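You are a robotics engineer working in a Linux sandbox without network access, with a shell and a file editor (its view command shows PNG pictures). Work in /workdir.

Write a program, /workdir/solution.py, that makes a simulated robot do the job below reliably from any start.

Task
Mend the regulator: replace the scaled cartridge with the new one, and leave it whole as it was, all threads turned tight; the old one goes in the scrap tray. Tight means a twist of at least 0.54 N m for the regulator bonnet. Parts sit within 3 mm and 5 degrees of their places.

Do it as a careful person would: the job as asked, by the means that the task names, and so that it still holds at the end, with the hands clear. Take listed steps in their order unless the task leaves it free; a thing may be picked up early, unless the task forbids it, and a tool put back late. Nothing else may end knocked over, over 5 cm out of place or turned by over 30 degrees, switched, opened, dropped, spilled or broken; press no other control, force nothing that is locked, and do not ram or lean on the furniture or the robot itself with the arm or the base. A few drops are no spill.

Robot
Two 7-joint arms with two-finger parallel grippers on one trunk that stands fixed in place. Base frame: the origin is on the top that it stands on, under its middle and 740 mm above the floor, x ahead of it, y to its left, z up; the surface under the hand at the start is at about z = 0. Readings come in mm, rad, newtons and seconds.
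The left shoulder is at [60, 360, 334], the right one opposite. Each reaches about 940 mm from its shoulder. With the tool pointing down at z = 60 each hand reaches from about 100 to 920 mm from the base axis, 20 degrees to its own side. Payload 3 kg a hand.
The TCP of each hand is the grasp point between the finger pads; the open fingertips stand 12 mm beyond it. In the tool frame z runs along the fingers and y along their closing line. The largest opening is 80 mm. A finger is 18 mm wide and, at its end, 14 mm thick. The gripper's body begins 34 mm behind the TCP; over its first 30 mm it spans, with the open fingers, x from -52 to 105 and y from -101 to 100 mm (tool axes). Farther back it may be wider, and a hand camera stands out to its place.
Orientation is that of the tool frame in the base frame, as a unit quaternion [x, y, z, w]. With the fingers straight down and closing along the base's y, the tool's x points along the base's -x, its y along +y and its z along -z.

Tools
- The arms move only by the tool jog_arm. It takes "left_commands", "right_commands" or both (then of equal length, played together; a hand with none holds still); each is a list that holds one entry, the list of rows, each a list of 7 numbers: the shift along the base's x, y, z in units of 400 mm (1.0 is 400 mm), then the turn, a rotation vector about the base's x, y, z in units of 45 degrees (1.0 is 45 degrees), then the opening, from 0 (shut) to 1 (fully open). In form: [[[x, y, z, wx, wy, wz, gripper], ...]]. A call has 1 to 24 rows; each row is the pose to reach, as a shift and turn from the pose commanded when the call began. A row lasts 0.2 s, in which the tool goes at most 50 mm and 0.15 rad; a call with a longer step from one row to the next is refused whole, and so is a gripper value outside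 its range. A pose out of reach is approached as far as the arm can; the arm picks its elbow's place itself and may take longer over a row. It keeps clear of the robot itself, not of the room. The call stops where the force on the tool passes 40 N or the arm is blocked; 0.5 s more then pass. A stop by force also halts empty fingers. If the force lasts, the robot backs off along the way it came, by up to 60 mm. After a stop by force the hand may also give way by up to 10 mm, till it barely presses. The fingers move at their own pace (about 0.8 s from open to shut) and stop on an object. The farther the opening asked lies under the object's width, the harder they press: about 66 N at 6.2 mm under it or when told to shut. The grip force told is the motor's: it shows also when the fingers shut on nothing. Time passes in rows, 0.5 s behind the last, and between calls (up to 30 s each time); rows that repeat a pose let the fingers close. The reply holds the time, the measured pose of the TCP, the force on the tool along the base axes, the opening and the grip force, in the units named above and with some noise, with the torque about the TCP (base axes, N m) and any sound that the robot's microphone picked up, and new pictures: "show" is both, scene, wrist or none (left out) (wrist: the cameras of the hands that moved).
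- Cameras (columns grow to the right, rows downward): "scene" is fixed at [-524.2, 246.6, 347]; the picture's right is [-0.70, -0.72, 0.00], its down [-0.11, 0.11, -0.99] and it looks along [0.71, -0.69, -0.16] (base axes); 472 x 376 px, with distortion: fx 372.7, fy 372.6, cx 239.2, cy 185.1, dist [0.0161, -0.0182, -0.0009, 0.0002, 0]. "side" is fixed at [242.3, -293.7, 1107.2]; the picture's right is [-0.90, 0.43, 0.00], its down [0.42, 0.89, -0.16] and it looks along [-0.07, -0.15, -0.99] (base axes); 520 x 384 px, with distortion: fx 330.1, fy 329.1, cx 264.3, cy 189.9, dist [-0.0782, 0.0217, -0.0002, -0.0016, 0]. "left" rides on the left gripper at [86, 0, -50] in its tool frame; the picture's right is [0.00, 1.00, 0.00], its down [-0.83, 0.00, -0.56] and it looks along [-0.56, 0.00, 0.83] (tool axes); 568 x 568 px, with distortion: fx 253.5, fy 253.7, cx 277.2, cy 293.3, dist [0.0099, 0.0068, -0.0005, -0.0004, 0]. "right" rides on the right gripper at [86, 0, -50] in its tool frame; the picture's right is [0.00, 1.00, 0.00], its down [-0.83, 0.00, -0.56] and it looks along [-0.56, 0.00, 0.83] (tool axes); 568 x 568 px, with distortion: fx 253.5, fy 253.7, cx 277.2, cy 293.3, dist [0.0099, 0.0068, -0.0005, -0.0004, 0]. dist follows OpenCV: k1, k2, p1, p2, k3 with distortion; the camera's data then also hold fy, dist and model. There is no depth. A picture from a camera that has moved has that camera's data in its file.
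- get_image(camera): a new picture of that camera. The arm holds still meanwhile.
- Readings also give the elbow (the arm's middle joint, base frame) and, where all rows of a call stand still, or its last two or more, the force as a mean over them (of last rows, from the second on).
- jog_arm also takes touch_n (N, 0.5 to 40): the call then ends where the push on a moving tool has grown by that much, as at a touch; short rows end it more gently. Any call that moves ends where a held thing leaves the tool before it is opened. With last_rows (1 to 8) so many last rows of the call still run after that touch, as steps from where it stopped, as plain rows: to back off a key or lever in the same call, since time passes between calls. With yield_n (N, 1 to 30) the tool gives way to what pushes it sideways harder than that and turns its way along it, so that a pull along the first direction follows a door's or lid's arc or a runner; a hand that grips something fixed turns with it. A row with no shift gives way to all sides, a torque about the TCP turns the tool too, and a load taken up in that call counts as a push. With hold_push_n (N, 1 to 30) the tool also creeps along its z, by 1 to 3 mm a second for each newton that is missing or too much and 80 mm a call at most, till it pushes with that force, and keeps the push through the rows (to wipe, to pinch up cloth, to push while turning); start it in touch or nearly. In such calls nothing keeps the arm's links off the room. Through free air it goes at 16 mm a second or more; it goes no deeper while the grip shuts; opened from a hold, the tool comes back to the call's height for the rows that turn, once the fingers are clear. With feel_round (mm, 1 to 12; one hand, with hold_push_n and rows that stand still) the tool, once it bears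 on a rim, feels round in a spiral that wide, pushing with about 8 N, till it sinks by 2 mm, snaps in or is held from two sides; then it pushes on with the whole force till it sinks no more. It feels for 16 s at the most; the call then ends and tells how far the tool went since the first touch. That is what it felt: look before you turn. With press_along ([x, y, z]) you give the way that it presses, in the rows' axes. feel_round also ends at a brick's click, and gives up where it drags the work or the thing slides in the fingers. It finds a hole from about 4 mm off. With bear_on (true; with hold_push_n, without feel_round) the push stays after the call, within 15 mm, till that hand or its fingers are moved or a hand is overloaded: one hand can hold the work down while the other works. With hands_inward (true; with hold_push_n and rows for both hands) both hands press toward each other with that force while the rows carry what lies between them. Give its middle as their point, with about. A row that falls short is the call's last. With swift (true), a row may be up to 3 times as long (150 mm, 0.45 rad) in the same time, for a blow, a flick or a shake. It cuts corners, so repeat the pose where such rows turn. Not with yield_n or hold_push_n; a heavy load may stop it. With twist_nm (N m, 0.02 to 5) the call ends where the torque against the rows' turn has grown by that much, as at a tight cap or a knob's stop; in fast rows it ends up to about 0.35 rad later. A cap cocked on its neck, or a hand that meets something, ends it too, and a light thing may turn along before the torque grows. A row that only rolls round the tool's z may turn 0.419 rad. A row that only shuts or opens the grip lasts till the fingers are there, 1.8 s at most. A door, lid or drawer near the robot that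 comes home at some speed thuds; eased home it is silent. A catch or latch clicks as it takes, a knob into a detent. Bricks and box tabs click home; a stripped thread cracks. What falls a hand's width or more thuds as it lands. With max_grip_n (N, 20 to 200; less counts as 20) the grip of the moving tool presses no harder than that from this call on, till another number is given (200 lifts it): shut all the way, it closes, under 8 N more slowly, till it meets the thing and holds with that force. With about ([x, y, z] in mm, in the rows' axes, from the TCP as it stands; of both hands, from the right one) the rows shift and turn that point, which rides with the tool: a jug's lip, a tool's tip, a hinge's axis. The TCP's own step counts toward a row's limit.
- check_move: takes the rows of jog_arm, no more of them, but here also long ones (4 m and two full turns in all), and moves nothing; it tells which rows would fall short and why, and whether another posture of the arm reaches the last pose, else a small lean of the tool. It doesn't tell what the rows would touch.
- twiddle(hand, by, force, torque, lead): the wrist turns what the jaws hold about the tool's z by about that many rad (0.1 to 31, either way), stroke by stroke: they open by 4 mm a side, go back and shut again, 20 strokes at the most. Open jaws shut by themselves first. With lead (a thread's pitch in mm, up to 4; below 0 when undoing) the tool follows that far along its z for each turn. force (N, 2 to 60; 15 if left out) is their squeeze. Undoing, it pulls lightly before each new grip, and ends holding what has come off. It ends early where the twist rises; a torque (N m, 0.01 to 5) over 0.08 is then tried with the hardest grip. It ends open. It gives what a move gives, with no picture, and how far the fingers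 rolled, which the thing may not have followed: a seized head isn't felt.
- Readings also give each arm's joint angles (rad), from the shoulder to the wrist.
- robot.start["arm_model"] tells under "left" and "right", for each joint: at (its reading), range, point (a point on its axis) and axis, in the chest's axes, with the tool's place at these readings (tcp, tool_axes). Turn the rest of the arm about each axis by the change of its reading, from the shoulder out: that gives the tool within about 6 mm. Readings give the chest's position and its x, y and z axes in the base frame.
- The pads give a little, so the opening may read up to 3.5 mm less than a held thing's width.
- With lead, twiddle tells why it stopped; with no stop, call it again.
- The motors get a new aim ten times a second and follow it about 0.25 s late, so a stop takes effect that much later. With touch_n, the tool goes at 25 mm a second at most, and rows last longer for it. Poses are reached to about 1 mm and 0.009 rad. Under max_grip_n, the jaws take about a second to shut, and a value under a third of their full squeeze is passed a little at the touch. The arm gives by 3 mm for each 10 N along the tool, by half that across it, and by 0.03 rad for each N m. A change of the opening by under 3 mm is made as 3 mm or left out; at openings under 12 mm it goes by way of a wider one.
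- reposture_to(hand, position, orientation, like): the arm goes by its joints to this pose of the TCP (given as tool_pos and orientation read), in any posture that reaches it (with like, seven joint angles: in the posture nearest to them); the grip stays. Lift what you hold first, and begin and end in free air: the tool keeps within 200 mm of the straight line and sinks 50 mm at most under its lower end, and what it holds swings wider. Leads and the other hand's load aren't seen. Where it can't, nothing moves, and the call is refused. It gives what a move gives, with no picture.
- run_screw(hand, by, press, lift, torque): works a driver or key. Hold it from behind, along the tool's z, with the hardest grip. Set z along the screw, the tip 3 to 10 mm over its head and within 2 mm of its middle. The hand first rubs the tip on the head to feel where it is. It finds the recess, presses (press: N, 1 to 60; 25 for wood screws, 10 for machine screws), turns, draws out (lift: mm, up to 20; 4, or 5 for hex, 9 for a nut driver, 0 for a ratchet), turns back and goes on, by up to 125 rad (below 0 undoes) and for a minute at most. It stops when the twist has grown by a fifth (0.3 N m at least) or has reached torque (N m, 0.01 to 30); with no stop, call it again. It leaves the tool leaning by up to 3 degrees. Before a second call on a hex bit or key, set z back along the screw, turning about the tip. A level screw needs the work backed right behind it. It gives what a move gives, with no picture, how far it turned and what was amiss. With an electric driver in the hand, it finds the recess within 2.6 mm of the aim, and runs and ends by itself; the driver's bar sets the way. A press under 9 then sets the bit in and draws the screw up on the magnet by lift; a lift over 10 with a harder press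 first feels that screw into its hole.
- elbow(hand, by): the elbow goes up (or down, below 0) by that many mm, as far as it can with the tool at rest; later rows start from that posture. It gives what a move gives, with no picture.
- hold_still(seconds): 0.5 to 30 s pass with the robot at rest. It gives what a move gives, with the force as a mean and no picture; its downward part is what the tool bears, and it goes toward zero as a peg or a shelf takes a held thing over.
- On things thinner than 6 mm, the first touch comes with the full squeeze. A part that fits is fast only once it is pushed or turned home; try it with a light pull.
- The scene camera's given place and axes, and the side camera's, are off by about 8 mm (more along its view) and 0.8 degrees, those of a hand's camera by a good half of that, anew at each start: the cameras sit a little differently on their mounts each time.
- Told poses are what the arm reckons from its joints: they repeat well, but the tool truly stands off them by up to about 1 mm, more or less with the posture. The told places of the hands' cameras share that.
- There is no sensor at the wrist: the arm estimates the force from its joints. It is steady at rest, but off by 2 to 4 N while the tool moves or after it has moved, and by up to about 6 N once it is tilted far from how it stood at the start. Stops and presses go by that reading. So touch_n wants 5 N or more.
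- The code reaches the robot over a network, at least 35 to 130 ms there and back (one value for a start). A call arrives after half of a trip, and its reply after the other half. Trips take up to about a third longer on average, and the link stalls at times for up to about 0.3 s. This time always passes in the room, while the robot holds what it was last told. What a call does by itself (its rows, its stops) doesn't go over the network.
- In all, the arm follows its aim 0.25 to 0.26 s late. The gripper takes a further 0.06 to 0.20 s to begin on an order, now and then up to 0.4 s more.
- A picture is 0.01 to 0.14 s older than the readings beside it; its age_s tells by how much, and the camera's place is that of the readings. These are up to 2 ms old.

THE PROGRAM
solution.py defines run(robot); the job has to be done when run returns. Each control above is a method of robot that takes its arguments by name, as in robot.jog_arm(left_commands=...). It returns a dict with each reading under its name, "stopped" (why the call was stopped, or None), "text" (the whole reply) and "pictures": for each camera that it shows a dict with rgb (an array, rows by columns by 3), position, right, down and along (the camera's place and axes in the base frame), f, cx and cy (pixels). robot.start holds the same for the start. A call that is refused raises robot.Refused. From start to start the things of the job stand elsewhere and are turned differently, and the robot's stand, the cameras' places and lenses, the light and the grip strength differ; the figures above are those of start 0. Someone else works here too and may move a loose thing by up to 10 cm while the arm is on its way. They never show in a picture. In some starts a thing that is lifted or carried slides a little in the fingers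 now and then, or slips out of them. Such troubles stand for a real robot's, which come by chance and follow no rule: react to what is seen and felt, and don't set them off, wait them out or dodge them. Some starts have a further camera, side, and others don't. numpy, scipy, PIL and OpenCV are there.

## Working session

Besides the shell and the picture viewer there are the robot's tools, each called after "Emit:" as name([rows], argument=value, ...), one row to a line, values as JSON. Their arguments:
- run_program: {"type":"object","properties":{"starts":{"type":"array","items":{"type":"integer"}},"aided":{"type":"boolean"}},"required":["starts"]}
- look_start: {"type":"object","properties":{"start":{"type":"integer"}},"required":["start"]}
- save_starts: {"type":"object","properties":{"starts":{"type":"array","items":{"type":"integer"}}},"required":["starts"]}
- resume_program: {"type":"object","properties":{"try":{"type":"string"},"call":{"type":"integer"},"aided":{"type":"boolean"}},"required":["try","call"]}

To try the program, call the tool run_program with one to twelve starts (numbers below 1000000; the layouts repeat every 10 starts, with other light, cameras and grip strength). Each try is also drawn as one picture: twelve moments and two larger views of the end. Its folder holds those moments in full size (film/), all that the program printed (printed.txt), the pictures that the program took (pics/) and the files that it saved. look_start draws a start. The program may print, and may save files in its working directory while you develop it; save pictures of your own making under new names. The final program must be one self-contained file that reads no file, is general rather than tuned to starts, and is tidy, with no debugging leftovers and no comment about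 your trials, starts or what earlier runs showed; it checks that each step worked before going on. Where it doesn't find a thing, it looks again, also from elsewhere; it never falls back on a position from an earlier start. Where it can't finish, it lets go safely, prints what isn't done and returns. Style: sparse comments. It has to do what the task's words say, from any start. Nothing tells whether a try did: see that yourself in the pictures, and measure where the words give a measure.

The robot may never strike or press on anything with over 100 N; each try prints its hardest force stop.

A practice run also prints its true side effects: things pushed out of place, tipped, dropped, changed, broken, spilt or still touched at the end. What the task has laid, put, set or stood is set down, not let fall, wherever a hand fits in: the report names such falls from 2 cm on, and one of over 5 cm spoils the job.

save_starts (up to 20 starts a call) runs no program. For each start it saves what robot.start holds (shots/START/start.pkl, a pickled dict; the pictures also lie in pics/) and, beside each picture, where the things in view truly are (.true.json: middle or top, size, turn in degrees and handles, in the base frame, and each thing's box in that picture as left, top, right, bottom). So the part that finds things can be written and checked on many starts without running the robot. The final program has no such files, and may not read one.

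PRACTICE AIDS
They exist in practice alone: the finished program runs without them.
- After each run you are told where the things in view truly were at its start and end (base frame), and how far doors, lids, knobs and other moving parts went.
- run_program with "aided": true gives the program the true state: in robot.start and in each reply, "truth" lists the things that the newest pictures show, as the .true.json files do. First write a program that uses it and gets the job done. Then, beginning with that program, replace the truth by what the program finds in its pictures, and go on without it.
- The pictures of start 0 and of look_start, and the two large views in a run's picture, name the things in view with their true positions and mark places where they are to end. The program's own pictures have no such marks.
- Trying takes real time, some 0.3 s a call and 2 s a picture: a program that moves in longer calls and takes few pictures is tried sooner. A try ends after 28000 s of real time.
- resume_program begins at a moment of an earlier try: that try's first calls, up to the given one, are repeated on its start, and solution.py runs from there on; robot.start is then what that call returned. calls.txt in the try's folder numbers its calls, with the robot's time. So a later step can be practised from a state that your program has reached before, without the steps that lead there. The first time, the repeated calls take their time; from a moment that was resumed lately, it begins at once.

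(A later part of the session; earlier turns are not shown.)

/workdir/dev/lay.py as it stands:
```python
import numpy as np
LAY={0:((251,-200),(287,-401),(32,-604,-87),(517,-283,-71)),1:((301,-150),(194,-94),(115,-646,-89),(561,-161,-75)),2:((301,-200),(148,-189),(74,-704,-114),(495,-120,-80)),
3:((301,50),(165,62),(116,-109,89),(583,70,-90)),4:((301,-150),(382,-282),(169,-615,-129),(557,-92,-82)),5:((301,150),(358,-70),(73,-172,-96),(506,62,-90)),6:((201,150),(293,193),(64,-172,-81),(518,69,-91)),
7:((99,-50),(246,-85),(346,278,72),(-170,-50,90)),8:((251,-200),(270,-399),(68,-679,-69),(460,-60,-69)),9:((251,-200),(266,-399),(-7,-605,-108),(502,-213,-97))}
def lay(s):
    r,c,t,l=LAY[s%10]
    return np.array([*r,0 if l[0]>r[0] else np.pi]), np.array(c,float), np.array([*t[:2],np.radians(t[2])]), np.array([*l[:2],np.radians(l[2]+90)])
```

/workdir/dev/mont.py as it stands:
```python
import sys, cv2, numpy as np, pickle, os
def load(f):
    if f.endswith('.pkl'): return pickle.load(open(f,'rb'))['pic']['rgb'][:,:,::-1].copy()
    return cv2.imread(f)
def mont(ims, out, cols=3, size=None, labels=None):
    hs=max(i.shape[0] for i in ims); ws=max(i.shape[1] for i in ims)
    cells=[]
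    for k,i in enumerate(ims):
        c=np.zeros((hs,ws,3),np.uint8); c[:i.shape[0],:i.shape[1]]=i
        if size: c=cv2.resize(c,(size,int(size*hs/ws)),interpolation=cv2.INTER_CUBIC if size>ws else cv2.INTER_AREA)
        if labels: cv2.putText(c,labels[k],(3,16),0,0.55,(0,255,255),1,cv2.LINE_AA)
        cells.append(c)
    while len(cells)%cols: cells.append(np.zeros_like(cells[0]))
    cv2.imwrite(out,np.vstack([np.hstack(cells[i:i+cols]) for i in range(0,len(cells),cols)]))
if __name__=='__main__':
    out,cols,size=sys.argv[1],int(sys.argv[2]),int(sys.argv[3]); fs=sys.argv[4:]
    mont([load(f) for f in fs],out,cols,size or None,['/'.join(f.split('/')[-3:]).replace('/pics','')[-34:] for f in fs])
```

```bash
cd /workdir; cat src/d_1view.py src/d_2things.py; cat dev/build.sh dev/hooks.py dev/log.sh
```

```text
# Pictures

def ramp(value, zero, one):
    return np.clip((value - zero) / (one - zero), 0, 1).astype(np.float32)


def disc(radius):
    return cv2.getStructuringElement(cv2.MORPH_ELLIPSE, (2 * int(radius) + 1,) * 2)


def mat_tone(tone):
    """The commonest tone among the greenest of a picture."""
    tones = cv2.GaussianBlur(tone, (0, 0), 2)[::4, ::4].reshape(-1, 3)
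    tones = tones[tones[:, 2] > min(3.3, np.median(tones[:, 2]) - 0.1)]
    mat = np.median(tones[np.argsort(tones[:, 0] + 0.3 * tones[:, 1])[:len(tones) // 40]], 0)
    for _ in range(6):
        away = norm(tones[:, :2] - mat[:2])
        mat = np.median(tones[away < away.min() + 0.09], 0)
    return mat if mat[0] < 0.02 and mat[1] < -0.05 else np.float32([-0.17, -0.23, 4.7])


class View:
    """A hand camera's picture. Colours are judged against the green mat, which cancels light and colour cast."""

    def __init__(self, picture, hand, hands):
        self.hand, self.rgb = hand, np.float32(picture['rgb'])
        self.axes = np.array([picture[key] for key in ('right', 'down', 'along')], float)
        self.focal = np.array([picture['f'], picture.get('fy', picture['f'])])
        self.middle = np.array([picture['cx'], picture['cy']])
        self.lens = np.array(picture.get('dist', np.zeros(5)), float)
        self.tool, self.gap = self.axes.T @ hand.camera_axes, hand.gap
        self.origin = hand.pos + self.tool @ hand.camera_place
        self.clear = self.past_robot(hands)
        red, green, blue = np.moveaxis(np.log(cv2.GaussianBlur(self.rgb, (0, 0), 0.7) + 4), 2, 0)
        tone = np.stack([red - green, blue - green, green], 2)
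        red, blue, light = np.moveaxis(tone - mat_tone(tone), 2, 0)
        thing = np.maximum(ramp(np.hypot(red, blue), 0.07, 0.19), ramp(light, -1.2, -1.7))
        solid = cv2.morphologyEx(thing, cv2.MORPH_CLOSE, disc(1 + 2.5 * self.focal[0] / self.origin[2]))
        brass = thing * ramp(red - blue, 0.35, 0.65)
        black, white = ramp(light, -0.45, -1.0), thing * (1 - brass) * ramp(light, -0.15, 0.2)
        self.layers = {'thing': solid, 'mat': 1 - solid, 'brass': brass, 'grey': solid * (1 - brass),
                       'black': black, 'lit': 1 - black, 'white': white, 'dull': 1 - white}

    def project(self, points, mount=None):
        """Pixels of points, with the error of the camera's mount taken out."""
        mount = self.hand.mount if mount is None else mount
        local = ((points - self.origin) @ self.axes.T - mount[:3]) @ Rotation.from_rotvec(mount[3:] / 300).as_matrix()
        x, y = np.clip(np.moveaxis(local[..., :2], -1, 0) / np.maximum(local[..., 2], 1e-3), -1.6, 1.6)
        k1, k2, p1, p2, k3 = self.lens
        r2 = x * x + y * y
        scale = 1 + r2 * (k1 + r2 * (k2 + r2 * k3))
        return np.stack([x * scale + 2 * p1 * x * y + p2 * (r2 + 2 * x * x),
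                         y * scale + 2 * p2 * x * y + p1 * (r2 + 2 * y * y)], -1) * self.focal + self.middle

    def past_robot(self, hands):
        """1 where the robot itself does not stand in the view."""
        post = np.linspace((0, 0, 100), (-180, 0, 1000), 30)
        balls = [np.c_[post, np.full(30, 28)], [[0, 0, 30, 58], [25, 0, 95, 42], [-35, 0, 95, 42], [-80, 0, 95, 42]]]
        for hand in hands:
            arm = hand.arm
            balls.append(np.c_[arm.balls(hand.q)[0], arm.radius][~arm.load & ~arm.finger])
            balls.append([[*at(arm.shoulder, 60) - [back, 0, 0], 88] for back in (0, 70)])
            for side in (-1, 1):
                finger = [(0, side * (hand.gap / 2 + out), z) for out, z in ((6, 4), (8, -9), (14, -22), (20, -34))]
                balls.append(np.c_[hand.pos + finger @ hand.rot.T, [13, 14, 15, 17]])
            if hand.part:
                balls.append([[*hand.pos - drop * UP, hand.part.radius + 3] for drop in np.linspace(-10, hand.part.hold - 8, 5)])
        balls = np.vstack(balls)
        centres = balls[:, :3] - self.origin
        keep = norm(centres) > balls[:, 3] + 22
        height, width = self.rgb.shape[:2]
        pixels = np.mgrid[1.5:height:4, 1.5:width:4][::-1].transpose(1, 2, 0)
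        flat = cv2.undistortPoints(((pixels - self.middle) / self.focal).reshape(-1, 1, 2), np.eye(3), self.lens).reshape(pixels.shape)
        rays = unit(flat @ self.axes[:2] + self.axes[2])
        hidden = (rays @ centres[keep].T > np.sqrt(norm(centres[keep]) ** 2 - balls[keep, 3] ** 2)).any(2)
        return cv2.resize(np.float32(~hidden & (flat[..., 1] < 0.7)), (width, height))

    def sample(self, image, pixels):
        """The image at the pixels, which are rows of points; 0 outside it."""
        rows = np.float32(pixels)
        return np.vstack([cv2.remap(image, rows[i:i + 30000], None, cv2.INTER_LINEAR) for i in range(0, len(rows), 30000)])

    def edges(self, points, outward, reach, inner, outer, masked=True):
        """Looks along each outward direction for the step from the inner layer to the outer; gives places, directions and weights."""
        pixels = self.project(points)
        ways = unit(self.project(points + outward) - pixels)
        steps = np.arange(-reach - 3, reach + 3.1, 0.25)
        lines = pixels[:, None] + steps[:, None] * ways[:, None]
        inside, outside, clear = (np.cumsum(self.sample(image, lines), 1) for image in (self.layers[inner], self.layers[outer], self.clear))
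        contrast = (inside[:, 12:-12] - inside[:, :-24]) * (outside[:, 24:] - outside[:, 12:-12]) / 144
        if masked:
            contrast *= clear[:, 24:] - clear[:, :-24] > 23
        best = np.argmax(contrast - 0.1 * abs(steps[12:-12]) / reach, 1)
        return pixels + (steps[12 + best, None] + 0.125) * ways, ways, ramp(contrast.max(1), 0.25, 0.6)

    def pads(self):
        """Points on the edges of the black finger pads, and their outward directions."""
        sides = [((9, 2.5, 9.3), (9, 7.5, 9.3), (0, 0, 1)), ((-9, 2.5, -4.9), (-9, 7.5, -4.9), (0, 0, -1)),
                 ((9, 8.8, -3), (9, 8.8, 8), (0, 1, 0)), ((5, 8.7, -4.9), (-6, 8.7, -4.9), (0, 1, 0)),
                 ((-9, 0.4, -4), (-9, 0.4, -1), (0, -1, 0))]
        points = np.vstack([np.linspace(a, b, 5) for a, b, _ in sides]) + [0, self.gap / 2, 0]
        outward = np.repeat([way for _, _, way in sides], 5, 0)
        points, outward = (np.vstack([half, half * [1, -1, 1]]) for half in (points, outward))
        return self.origin + (points - self.hand.camera_place) @ self.tool.T, outward @ self.tool.T


def find_mount(views):
    """Sets the error of a hand camera's mount from where the pads stand in its pictures."""
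    def likeness(mount):
        return sum(way * view.sample(view.layers['lit'], view.project(points + 2 * way * outward, mount)[None]).sum()
                   for view, (points, outward) in zip(views, rims) for way in (-1, 1))
    rims, hand = [view.pads() for view in views], views[0].hand
    hand.mount = max((np.array([x, y, z, 0, 0, 0.]) for x in range(-16, 17, 2) for y in range(-16, 17, 2) for z in range(-24, 25, 6)), key=likeness)
    for reach in (6, 4, 2):
        found = [view.edges(*rim, reach, 'black', 'lit', False) for view, rim in zip(views, rims)]

        def misses(mount):
            return np.concatenate([weights * np.arcsinh(((view.project(points, mount) - pixels) * ways).sum(1))
                                   for view, (points, _), (pixels, ways, weights) in zip(views, rims, found)])
        hand.mount = least_squares(lambda mount: np.r_[misses(mount) / len(views) ** 0.5, mount / [4, 4, 8, 1.2, 1.2, 1.5]],
                                   hand.mount, loss='soft_l1').x


# What the things look like. A look gives, for a view and some poses, groups of points with the layer expected there.

def lattice(xs, ys, z):
    return np.array([(x, y, z) for x in xs for y in ys], float)


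def border(half_x, half_y, z, count, share=0.9):
    """Points along the sides of a rectangle, and their outward directions."""
    along = np.linspace(-share, share, count)
    sides = [(lattice([way * half_x], along * half_y, z), (way, 0, 0)) for way in (-1, 1)]
    sides += [(lattice(along[::2] * half_x, [way * half_y], z), (0, way, 0)) for way in (-1, 1)]
    return np.vstack([points for points, _ in sides]), np.vstack([np.tile(way, (len(points), 1)) for points, way in sides])


def rigid_look(*groups):
    def look(view, poses):
        return [(layer, points @ spin(poses[:, 2]).transpose(0, 2, 1) + (poses * [1, 1, 0])[:, None]) for layer, points in groups]
    return look


def on_leaflet(points):
    """Points of the leaflet's sloping face, given from its middle, upward and sideways."""
    return points[:, :1] * [0.451, 0, 0.892] + points * [0, 1, 0] + [-29, 0, 132.5]


REGULATOR_LOOK = rigid_look(('brass', np.vstack([lattice([0], (-80, -60, -35, 35, 60, 80), 48), [(0, 0, z) for z in (70, 100, 125)]])),
                            ('grey', lattice((-34, 34), (-120, -90, -60, 60, 90, 120), 5)), ('mat', border(56, 146, 3, 7)[0]))
TRAY_LOOK = rigid_look(('grey', border(42, 57, 20, 5)[0]), ('thing', lattice((-20, 20), (-30, 0, 30), 4)), ('mat', border(58, 73, 20, 5)[0]))
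LEAFLET_LOOK = rigid_look(('white', on_leaflet(border(135, 197, 0, 7)[0])), ('dull', on_leaflet(border(162, 224, 0, 7)[0])),
                          ('mat', lattice([-112], np.linspace(-200, 200, 7), 0)))


def plate_rim(view, pose):
    points, outward = border(45, 130, 5, 40, 0.96)
    points, outward = placed(points, pose), outward @ spin(pose[2]).T
    points[((view.origin - points) * outward).sum(1) > 0, 2] = 0
    return points, outward


def round_rim(part, stance, count):
    """The outermost points of a part as a view sees it, and their outward directions; a pose is that of its held point."""
    heights, radii = np.array(part.profile, float).T
    angles = np.arange(count)[:, None] * TURN / count

    def rim(view, poses):
        axis = (spin(poses[..., 2]) @ [np.cos(stance[0]), 0, np.sin(stance[0])])[..., None, :]
        foot = (poses * [1, 1, 0] + stance[1] * UP)[..., None, :] - part.hold * axis - view.origin
        ray = unit(foot + part.height / 2 * axis)
        side = unit(np.cross(ray, view.axes[1]))
        outward = np.cos(angles) * side + np.sin(angles) * np.cross(ray, side)
        radial = unit(outward - (outward * axis).sum(-1, keepdims=True) * axis)
        out, far = ((foot * way).sum(-1)[..., None] + (axis * way).sum(-1)[..., None] * heights + (radial * way).sum(-1)[..., None] * radii
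                    for way in (outward, ray))
        ring = np.argmax(out / np.maximum(far, 1), -1)[..., None]
        return view.origin + foot + heights[ring] * axis + radii[ring] * radial, outward
    return rim


def round_look(part, stance):
    rim = round_rim(part, stance, 14)

    def look(view, poses):
        points, outward = rim(view, poses)
        groups = [('thing', points - 2.5 * outward), (part.colour, points - 4 * outward), ('mat', points + 4 * outward)]
        if part is NEW:
            groups.append(('brass', (poses * [1, 1, 0] + stance[1] * UP)[:, None] + 3 * outward[:, ::4]))
        return groups
    return look


def match(views, look, poses):
    """How well the views together agree with a thing at each of the poses, from 0 to 1."""
    hits = seen = 0
    for view in views:
        groups = [(layer, view.project(points)) for layer, points in look(view, poses)]
        clear = [view.sample(view.clear, pixels) for _, pixels in groups]
        hits = hits + np.array([(view.sample(view.layers[layer], pixels) * free).mean(1) for (layer, pixels), free in zip(groups, clear)])
        seen = seen + np.array([free.mean(1) for free in clear])
    return (hits / (seen + 0.15 * np.maximum(1 - seen, 0) + 1e-6)).prod(0) * ramp(seen.mean(0), 0.3, 0.85)


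def search(views, look, places, yaws):
    """The best score and pose among these places and yaws."""
    best = 0.0, np.zeros(3)
    for yaw in yaws if len(places) else ():
        poses = np.c_[places, np.full(len(places), yaw)]
        scores = match(views, look, poses)
        best = max(best, (scores.max(), poses[scores.argmax()]), key=lambda found: found[0])
    return best


def grid(centre, reach, step):
    line = np.arange(-reach, reach + 0.1, step)
    return np.stack(np.meshgrid(line + centre[0], line + centre[1], indexing='ij'), -1)


def mat_map(views, places, z=0.0):
    """For a grid of places: how surely a view shows the bare mat there, and whether any view shows the place at all."""
    mat = seen = 0
    for view in views:
        pixels = view.project(np.dstack([places, np.full(places.shape[:2], z)]))
        mat = np.maximum(mat, view.sample(cv2.erode(view.layers['mat'] * view.clear, disc(1)), pixels))
        seen = np.maximum(seen, view.sample(view.clear, pixels))
    return mat > 0.6, seen > 0.5


def trace(views, rim, pose, inner, reaches):
    """Fits a thing's pose to its rim against the mat; also gives the share of the rim that agrees."""
    scale = np.array([1, 1, 50, 1.0])
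    start = state = np.r_[pose, 0] * scale
    for reach in reaches:
        found = [view.edges(*rim(view, (state / scale)[:3]), reach, inner, 'mat') for view in views]
        weights = np.concatenate([weights for _, _, weights in found])

        def misses(state):
            return np.concatenate([((view.project(rim(view, (state / scale)[:3])[0]) - pixels) * ways).sum(1) + state[3]
                                   for view, (pixels, ways, _) in zip(views, found)])
        state = least_squares(lambda state: np.r_[weights * np.arcsinh(misses(state) / max(0.7, reach / 4)), (state - start) / [20, 20, 20, 1]],
                              state, loss='soft_l1').x
    return (state / scale)[:3], np.mean(weights * (abs(misses(state)) < 2))


def find_part(view, part, stances, places):
    """The best score and Place for a part in one view, with its held point over one of these places."""
    best = 0.0, None
    near = cv2.dilate(view.layers['thing'] * view.clear, disc(1 + 7 * view.focal[0] / view.origin[2]))
    for stance in stances if len(places) else ():
        upright = stance[0] > 1
        likely = places[view.sample(near, view.project(np.c_[places, np.full(len(places), stance[1])][:, None]))[:, 0] > 0.5]
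        look = round_look(part, stance)
        score, pose = search([view], look, likely, [0] if upright else np.arange(0, TURN, TURN / 24))
        if score > 0.15:
            score, pose = search([view], look, grid(pose, 4, 1).reshape(-1, 2), [0] if upright else pose[2] + np.linspace(-0.2, 0.2, 7))
        if score > best[0]:
            best = score, Place(pose[:2], pose[2], *stance)
    return best
#!/bin/bash
cd /workdir
case $1 in
 truth) cat src/a_head.py src/b_plan.py src/c_hand.py dev/truth_eyes.py src/e_job.py dev/hooks.py > solution.py;;
 dev) cat src/a_head.py src/b_plan.py src/c_hand.py src/d_*.py src/e_job.py dev/hooks.py $2 > solution.py;;
 final) cat src/a_head.py src/b_plan.py src/c_hand.py src/d_*.py src/e_job.py > solution.py;;
esac
python3 -m py_compile solution.py

# ---------------- development hooks ----------------
import pickle as _pk, time as _tm, traceback as _tb, inspect as _in
np.set_printoptions(precision=2, suppress=True, linewidth=220)
SEEN = {}
_LOG = open('log.txt', 'w', buffering=1)
_print = print
EVENTS = []
def log(*a): _print(*a, file=_LOG)
def event(*a): log('!!', *a); EVENTS.append(' '.join(map(str, a))[:170])
def print(*a): event('PRINT', *a)
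class Spy:
    def __init__(s, robot):
        s._r = robot; s.start = robot.start; s.Refused = robot.Refused; s.n = 0; s.k = 0; s.last = dict(robot.start); s.t0 = _tm.process_time(); s.held = {}
        s.see(robot.start)
        _pk.dump(robot.start, open('p00.pkl', 'wb'))
    def see(s, r):
        t = r.get('truth') or []
        for x in (t['things'] if isinstance(t, dict) else t):
            if x['name'] == 'scrap tray' and 'top' not in x: continue
            old = SEEN.get(x['name']); c = np.array(x.get('centre', x.get('top')))
            near = min(norm(c - s.last[h+'_tool_pos']) for h in ('left', 'right'))
            if old and near > 45 and x['name'] not in s.held and norm(c - old.get('centre', old.get('top'))) > 3 and old.get('near', 99) > 45:
                event(s.n, 'MOVED', x['name'], old.get('centre', old.get('top')), c, x.get('tilt'))
            SEEN[x['name']] = {**x, 'near': near, 'n': s.n}
    def __getattr__(s, name):
        def f(**kw):
            s.n += 1
            who = '>'.join(fr.function for fr in reversed(_in.stack(0)[1:10]) if fr.function not in ('call', 'jog', 'run', 'shift', 'toward', '<module>', 'f', '_run', 'main', 'step', 'attempt', '<genexpr>', '<lambda>', '_run_code', '_run_module_as_main', 'set_opening', 'picture'))
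            cpu = _tm.process_time() - s.t0
            try: r = getattr(s._r, name)(**kw)
            except Exception as e:
                s.n -= 1; s.t0 = _tm.process_time()
                event(s.n, who[-30:], 'REFUSED', e); log('    ', kw.get('hand'), s.last.get(kw.get('hand', '')+'_joint angles'), np.round(kw.get('like', []), 3).tolist()); raise
            s.t0 = _tm.process_time()
            if name == 'get_image':
                s.k += 1; s.see(r)
                _pk.dump({'pic': r['pictures'][kw['camera']], 'cam': kw['camera'], 'read': {k: v for k, v in s.last.items() if k not in ('pictures', 'truth')}, 'truth': r.get('truth'), 'seen': SEEN, 'who': who}, open('p%02d.pkl' % s.k, 'wb'))
                log(s.n, who[-40:], 'PIC p%02d' % s.k, 'cpu%.1f' % cpu if cpu > 1 else ''); return r
            s.last.update(r); s.see(r)
            h = kw.get('hand') or ('left' if 'left_commands' in kw else 'right')
            R = Rotation.from_quat(r[h+'_orientation']).as_matrix()
            extra = [x for x in r['text'].split('\n') if x and not x.startswith(('left_', 'right_', 'chest', 'clock', 'left joints', 'right joints', 'stops so far', 'stopped'))]
            dev = 'dev %.2f' % abs(np.array(r[h+'_joint angles']) - kw['like']).max() if 'like' in kw else ''
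            held, now = '', {}
            if r[h+'_finger_force'] > 10:
                for k, t in SEEN.items():
                    if 'centre' in t and ('cartridge' in k or 'regulator' in k) and t['n'] == s.n:
                        d = np.array(t['centre']) - r[h+'_tool_pos']
                        if norm(d) < 36 and abs(t['size'][0] - {0: 40, 1: 24, 2: 54}[int(np.searchsorted([20, 29], r[h+'_finger_gap']))]) < 3:
                            held += '[%s %s t%s]' % (k[-6:], np.round(d @ R, 0), t.get('tilt')); now[k] = d @ R
                            if k in s.held and norm(now[k] - s.held[k]) > 2.2 and 'screw' not in who: event(s.n, who[-25:], 'SLID', k, s.held[k], now[k], 't', t.get('tilt'))
            s.held = now
            stop = str(r['stopped'] or '')
            if stop and 'as much as was asked' not in stop and 'by the amount asked' not in stop: event(s.n, who[-25:], stop[:130])
            if extra: event(s.n, who[-25:], extra)
            log(s.n, who[-40:], h[0], 't%.0f' % r['clock'], 'cpu%.1f' % cpu if cpu > 1 else '', r[h+'_tool_pos'], 'y%.1f' % np.degrees(np.arctan2(-R[0,1], R[1,1])), 'F', r[h+'_force'], 'T', r[h+'_ft_torque'][2], 'g', r[h+'_finger_gap'], dev, held, 'STOP' if stop else '')
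            return r
        return f
_run = run
def run(robot):
    try: _run(Spy(robot))
    except Exception as e: log(_tb.format_exc()); event('EXC', repr(e), [f.name for f in _tb.extract_tb(e.__traceback__)][-5:])
    for e in EVENTS[-6:]: _print(e)
#!/bin/bash
sed -E 's/ +/ /g; s/, /,/g' /workdir/runs/$1*/log.txt | awk -v a=${2:-0} -v b=${3:-9999} '{if ($1+0>0) n=$1+0} n>=a && n<=b' | cut -c1-${4:-190}
```

```bash
cd /workdir; cat dev/truth_eyes.py; echo ------; cat dev/data.py; echo -----; cat /tmp/v4.py; echo -----; cat /tmp/v5.py
```

```text
class View:
    def __init__(self, pic, hand=None): self.pic = pic
TN = {'bonnet': 'regulator bonnet', 'spring': 'regulator spring', 'old cartridge': 'scaled cartridge', 'new cartridge': 'new cartridge'}
class Eyes:
    def __init__(self, job): self.job = job
    def true(self, name):
        for k, t in SEEN.items():
            if name in k: return t
    def survey(self):
        job = self.job
        for hand in job.hands:
            way = 1 if hand.name == 'right' else -1
            hand.go(at(hand.pos - [max(0, min(60, hand.pos[0] - 420)), 0, 0], 440), down(0))
            for yaw in (0.5, 1.0):
                hand.shift((0,0,0), way*np.pi/2*UP, turn_step=0.3)
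                hand.picture()
        b = self.true('bonnet')['centre']; L = self.true('leaflet'); tr = self.true('tray')
        L = L or dict(centre=[-170,-50], yaw=90)
        job.regulator = np.array([b[0], b[1], 0 if L['centre'][0] > b[0] else np.pi])
        job.note_regulator(147); job.shapes['walls'] = walls_shape(job.regulator)
        job.shapes['leaflet'] = leaflet_shape(np.array([*L['centre'][:2], np.radians(L['yaw']+90)]))
        job.note_tray(np.array([*tr.get('top', tr.get('centre'))[:2], np.radians(tr['yaw'])]))
        job.note(NEW, np.array(self.true('new cartridge')['centre'][:2]))
        self.span = np.array(self.true('tool rest')['centre'][:2]) if self.true('tool rest') else np.array([2000, 0.])
    def calibrate(self, hand, station):
        if not hand.part: hand.set_opening(80)
        for t in (-0.5, 0.5, 0):
            hand.go(at(station.xy, HOVER), down(station.yaw + t*min(station.sweep, 2.0), station.lean)); hand.picture()
            if not station.sweep: break
        hand.set_opening(54)
        hand.calibrated = True
    def locate(self, hand, part, xy):
        hand.picture()
        return np.array(self.true(part.name)['centre'][:2], float)
    def locate_tray(self, hand, pose):
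        hand.picture()
    def free_spots(self, reg):
        g = np.mgrid[-300:301:20, -400:401:20].reshape(2, -1).T
        g = g[(abs(g[:,0]) > 110) | (abs(g[:,1]) > 200)]
        P = placed(np.c_[g, 0*g[:,0]], reg)[:, :2]
        return [p for p in P if norm(p - self.span) > 150]
------
import sys, glob, pickle, time, re, types, numpy as np
sys.path.insert(0,'/workdir/dev')
for _f in ['a_head','b_plan','c_hand']+[x.split('/')[-1][:-3] for x in sorted(glob.glob('/workdir/src/d_*.py'))]:
    exec(compile(open(f'/workdir/src/{_f}.py').read(), _f, 'exec'))
from lay import lay
np.set_printoptions(precision=2, suppress=True, linewidth=200)
class Run:
    def __init__(s, d):
        s.d = d; s.n = int(d.split('start')[-1]); s.reg, s.new, s.tray, s.leaf = lay(s.n)
        s.start = pickle.load(open(glob.glob(d+'/p00*.pkl')[0], 'rb'))
        s.readings = dict(s.start); robot = types.SimpleNamespace(start=s.start)
        s.hands = {h: Hand(robot, h, s.readings) for h in ('right', 'left')}
        s.files = sorted([f for f in glob.glob(d+'/p*.pkl') if 'p00' not in f], key=lambda f: int(re.findall(r'p(\d+)\.pkl', f)[0]))
        s.recs = [pickle.load(open(f, 'rb')) for f in s.files]
    def view(s, i):
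        r = s.recs[i]; s.readings.update(r['read'])
        return View(r['pic'], s.hands[r['cam']], list(s.hands.values()))
    def start_view(s, cam):
        s.readings.update(s.start)
        return View(s.start['pictures'][cam], s.hands[cam], list(s.hands.values()))
    def idx(s, word): return [i for i, r in enumerate(s.recs) if word in r['who']]
    def true(s, i, name):
        for t in s.recs[i]['truth'] or []:
            if name in t['name']: return t
def runs(*pats):
    for p in pats or ('009*', '011*'):
        for d in sorted(glob.glob('/workdir/runs/'+p)): yield Run(d)
def big(v, k=2): return cv2.resize(np.ascontiguousarray(v.rgb[:, :, ::-1].astype(np.uint8)), None, fx=k, fy=k, interpolation=cv2.INTER_CUBIC)
def dots(im, v, pts, col=(0,255,255), k=2, r=1):
    for p in v.project(np.array(pts, float).reshape(-1, 3)):
        if np.isfinite(p).all() and abs(p).max() < 3000: cv2.circle(im, tuple((((p+.5)*k-.5)*16).astype(int)), r*16, col, -1, cv2.LINE_AA, 4)
def crop(im, v, c, half, k=2):
    u = (v.project(np.array(c, float))*k).astype(int); pad = cv2.copyMakeBorder(im, *[3000]*4, cv2.BORDER_CONSTANT)
    u = np.clip(u, -2000, 3000) + 3000
    return pad[u[1]-half:u[1]+half, u[0]-half:u[0]+half].copy()
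from mont import mont
def calibrate(r):
    for cam in ('right', 'left'):
        find_mount([r.start_view(cam)] + [r.view(i) for i in r.idx('survey') if r.recs[i]['cam'] == cam])
def tactile(r):
    L = [l for l in open(r.d + '/log.txt') if 'unscrew>grip' in l]
    P = np.array([eval(re.search(r'\[[^\]]*\]', l).group(0)) for l in L[3:]])
    return P[:, :2].mean(0) if len(P) else np.zeros(2)
def setdowns(r):
    out={}
    try: L=open(r.d+'/log.txt').read().split('\n')
    except: return out
    for l in L:
        if 'park>set_down>feel' in l and 'STOP' in l and not l.startswith('!!'):
            g=float(re.search(r' g ([\d.]+)',l).group(1)); out['bonnet' if g>29 else 'spring']=np.array(eval(re.search(r'\[[^\]]*\]', l).group(0)))[:2]
    return out
-----
import sys; sys.path.insert(0,'/workdir/dev')
from data import *
ims=[]
for r in runs():
    calibrate(r); t=time.time()
    V=[r.start_view(c) for c in ('right','left')]+[r.view(i) for i in r.idx('survey')]
    G=grid((200,0),1000,8); mat,seen=mat_map(V,G)
    m=cv2.morphologyEx(np.uint8(mat),cv2.MORPH_OPEN,disc(2))
    n,lab,st,_=cv2.connectedComponentsWithStats(m); keep=np.isin(lab,np.nonzero(st[1:,4]>0.15*st[1:,4].max())[0]+1)
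    bench=cv2.fillConvexPoly(np.zeros_like(m),cv2.convexHull(cv2.findNonZero(np.uint8(keep))),1)>0
    cand=bench&seen&~mat
    depth=cv2.distanceTransform(np.uint8(~mat&bench),cv2.DIST_L2,3)*8
    out=[r.n,cand.sum()]
    for look,true,d,yaws in ((REGULATOR_LOOK,r.reg,25,np.arange(0,np.pi,np.pi/24)),(TRAY_LOOK,r.tray+[0,0,np.pi/2],25,np.arange(0,np.pi,np.pi/12)),(LEAFLET_LOOK,r.leaf,50,np.arange(0,TURN,np.pi/24))):
        t=time.time(); P=G[(depth>d)&seen]
        s,p=search(V,look,P,yaws); s2,p2=search(V,look,P[norm(P-p[:2])>80],yaws)
        out+=['|',len(P),'%.2f %.2f'%(s,s2),p[:2]-true[:2],'%.2f'%(wrap(2*(p[2]-true[2]))/2),'%.1fs'%((time.time()-t)/2)]
    print(*out)
    ims.append(np.dstack([cand*255,mat*160,bench*90]).astype(np.uint8))
mont(ims[:12],'view/m1.png',4,480)
-----
import sys; sys.path.insert(0,'/workdir/dev')
from data import *
def setdowns(r):
    out={}
    try: L=open(r.d+'/log.txt').read().split('\n')
    except: return out
    for l in L:
        if 'park>set_down>feel' in l and 'STOP' in l and not l.startswith('!!'):
            g=float(re.search(r' g ([\d.]+)',l).group(1)); out['bonnet' if g>29 else 'spring']=np.array(eval(re.search(r'\[[^\]]*\]', l).group(0)))[:2]
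    return out
for r in runs():
    calibrate(r); t=time.time(); sd=setdowns(r)
    V=[r.start_view(c) for c in ('right','left')]+[r.view(i) for i in r.idx('survey')]
    known=union(regulator_shape(r.reg,100),box(r.leaf,(-100,-214,0),(100,214,268)),box(r.tray,(-66,-51,0),(66,51,26)),stand_shape([h.arm for h in r.hands.values()]))
    P=placed(np.c_[grid((20,0),600,4).reshape(-1,2),np.zeros(301*301)],r.reg); P=P[(known(P+10*UP)>5)&(abs((P[:,0]-r.reg[0])*np.cos(r.reg[2])-20)<400)][:,:2]
    o=[]
    for v in V:
        s,p=find_part(v,NEW,NEW.stances[:1],P); o.append('%.2f/%s'%(s,'%.0f'%norm(p.xy-r.new) if p else '-'))
    print(r.n,'survey',*o,'%.1fs'%(time.time()-t))
    for part,w,name in ((NEW,'fit_new>pick','new cart'),(SPRING,'fit_spring>pick','spring'),(BONNET,'fit_bonnet>pick','bonnet')):
        o=[]
        for i in r.idx(w):
            v=r.view(i); tr=r.true(i,name)
            if not tr: continue
            c=np.array(tr['centre'][:2]); ref=sd.get(name,c); ref=ref if norm(ref-c)<2.5 else c
            P=grid(v.hand.pos,150,3).reshape(-1,2); P=P[known(np.c_[P,np.full(len(P),10)])>5]
            s,p=find_part(v,part,part.stances[:1],P); s2,_=find_part(v,part,part.stances[:1],P[norm(P-c)>40])
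            if not p: o.append('none'); continue
            pose,q=trace([v],round_rim(part,part.stances[0],72),np.r_[p.xy,0],'thing',(5,3,2))
            e=np.r_[pose[:2]-ref,0]@spin(v.hand.yaw)
            o.append('z%.0f %.2f/%.2f c%.1f q%.2f %s%s'%(v.hand.pos[2],s,s2,norm(p.xy-ref),q,np.round(e[:2],1),'*' if ref is c else ''))
        if o: print('     ',name,' | '.join(o))
```

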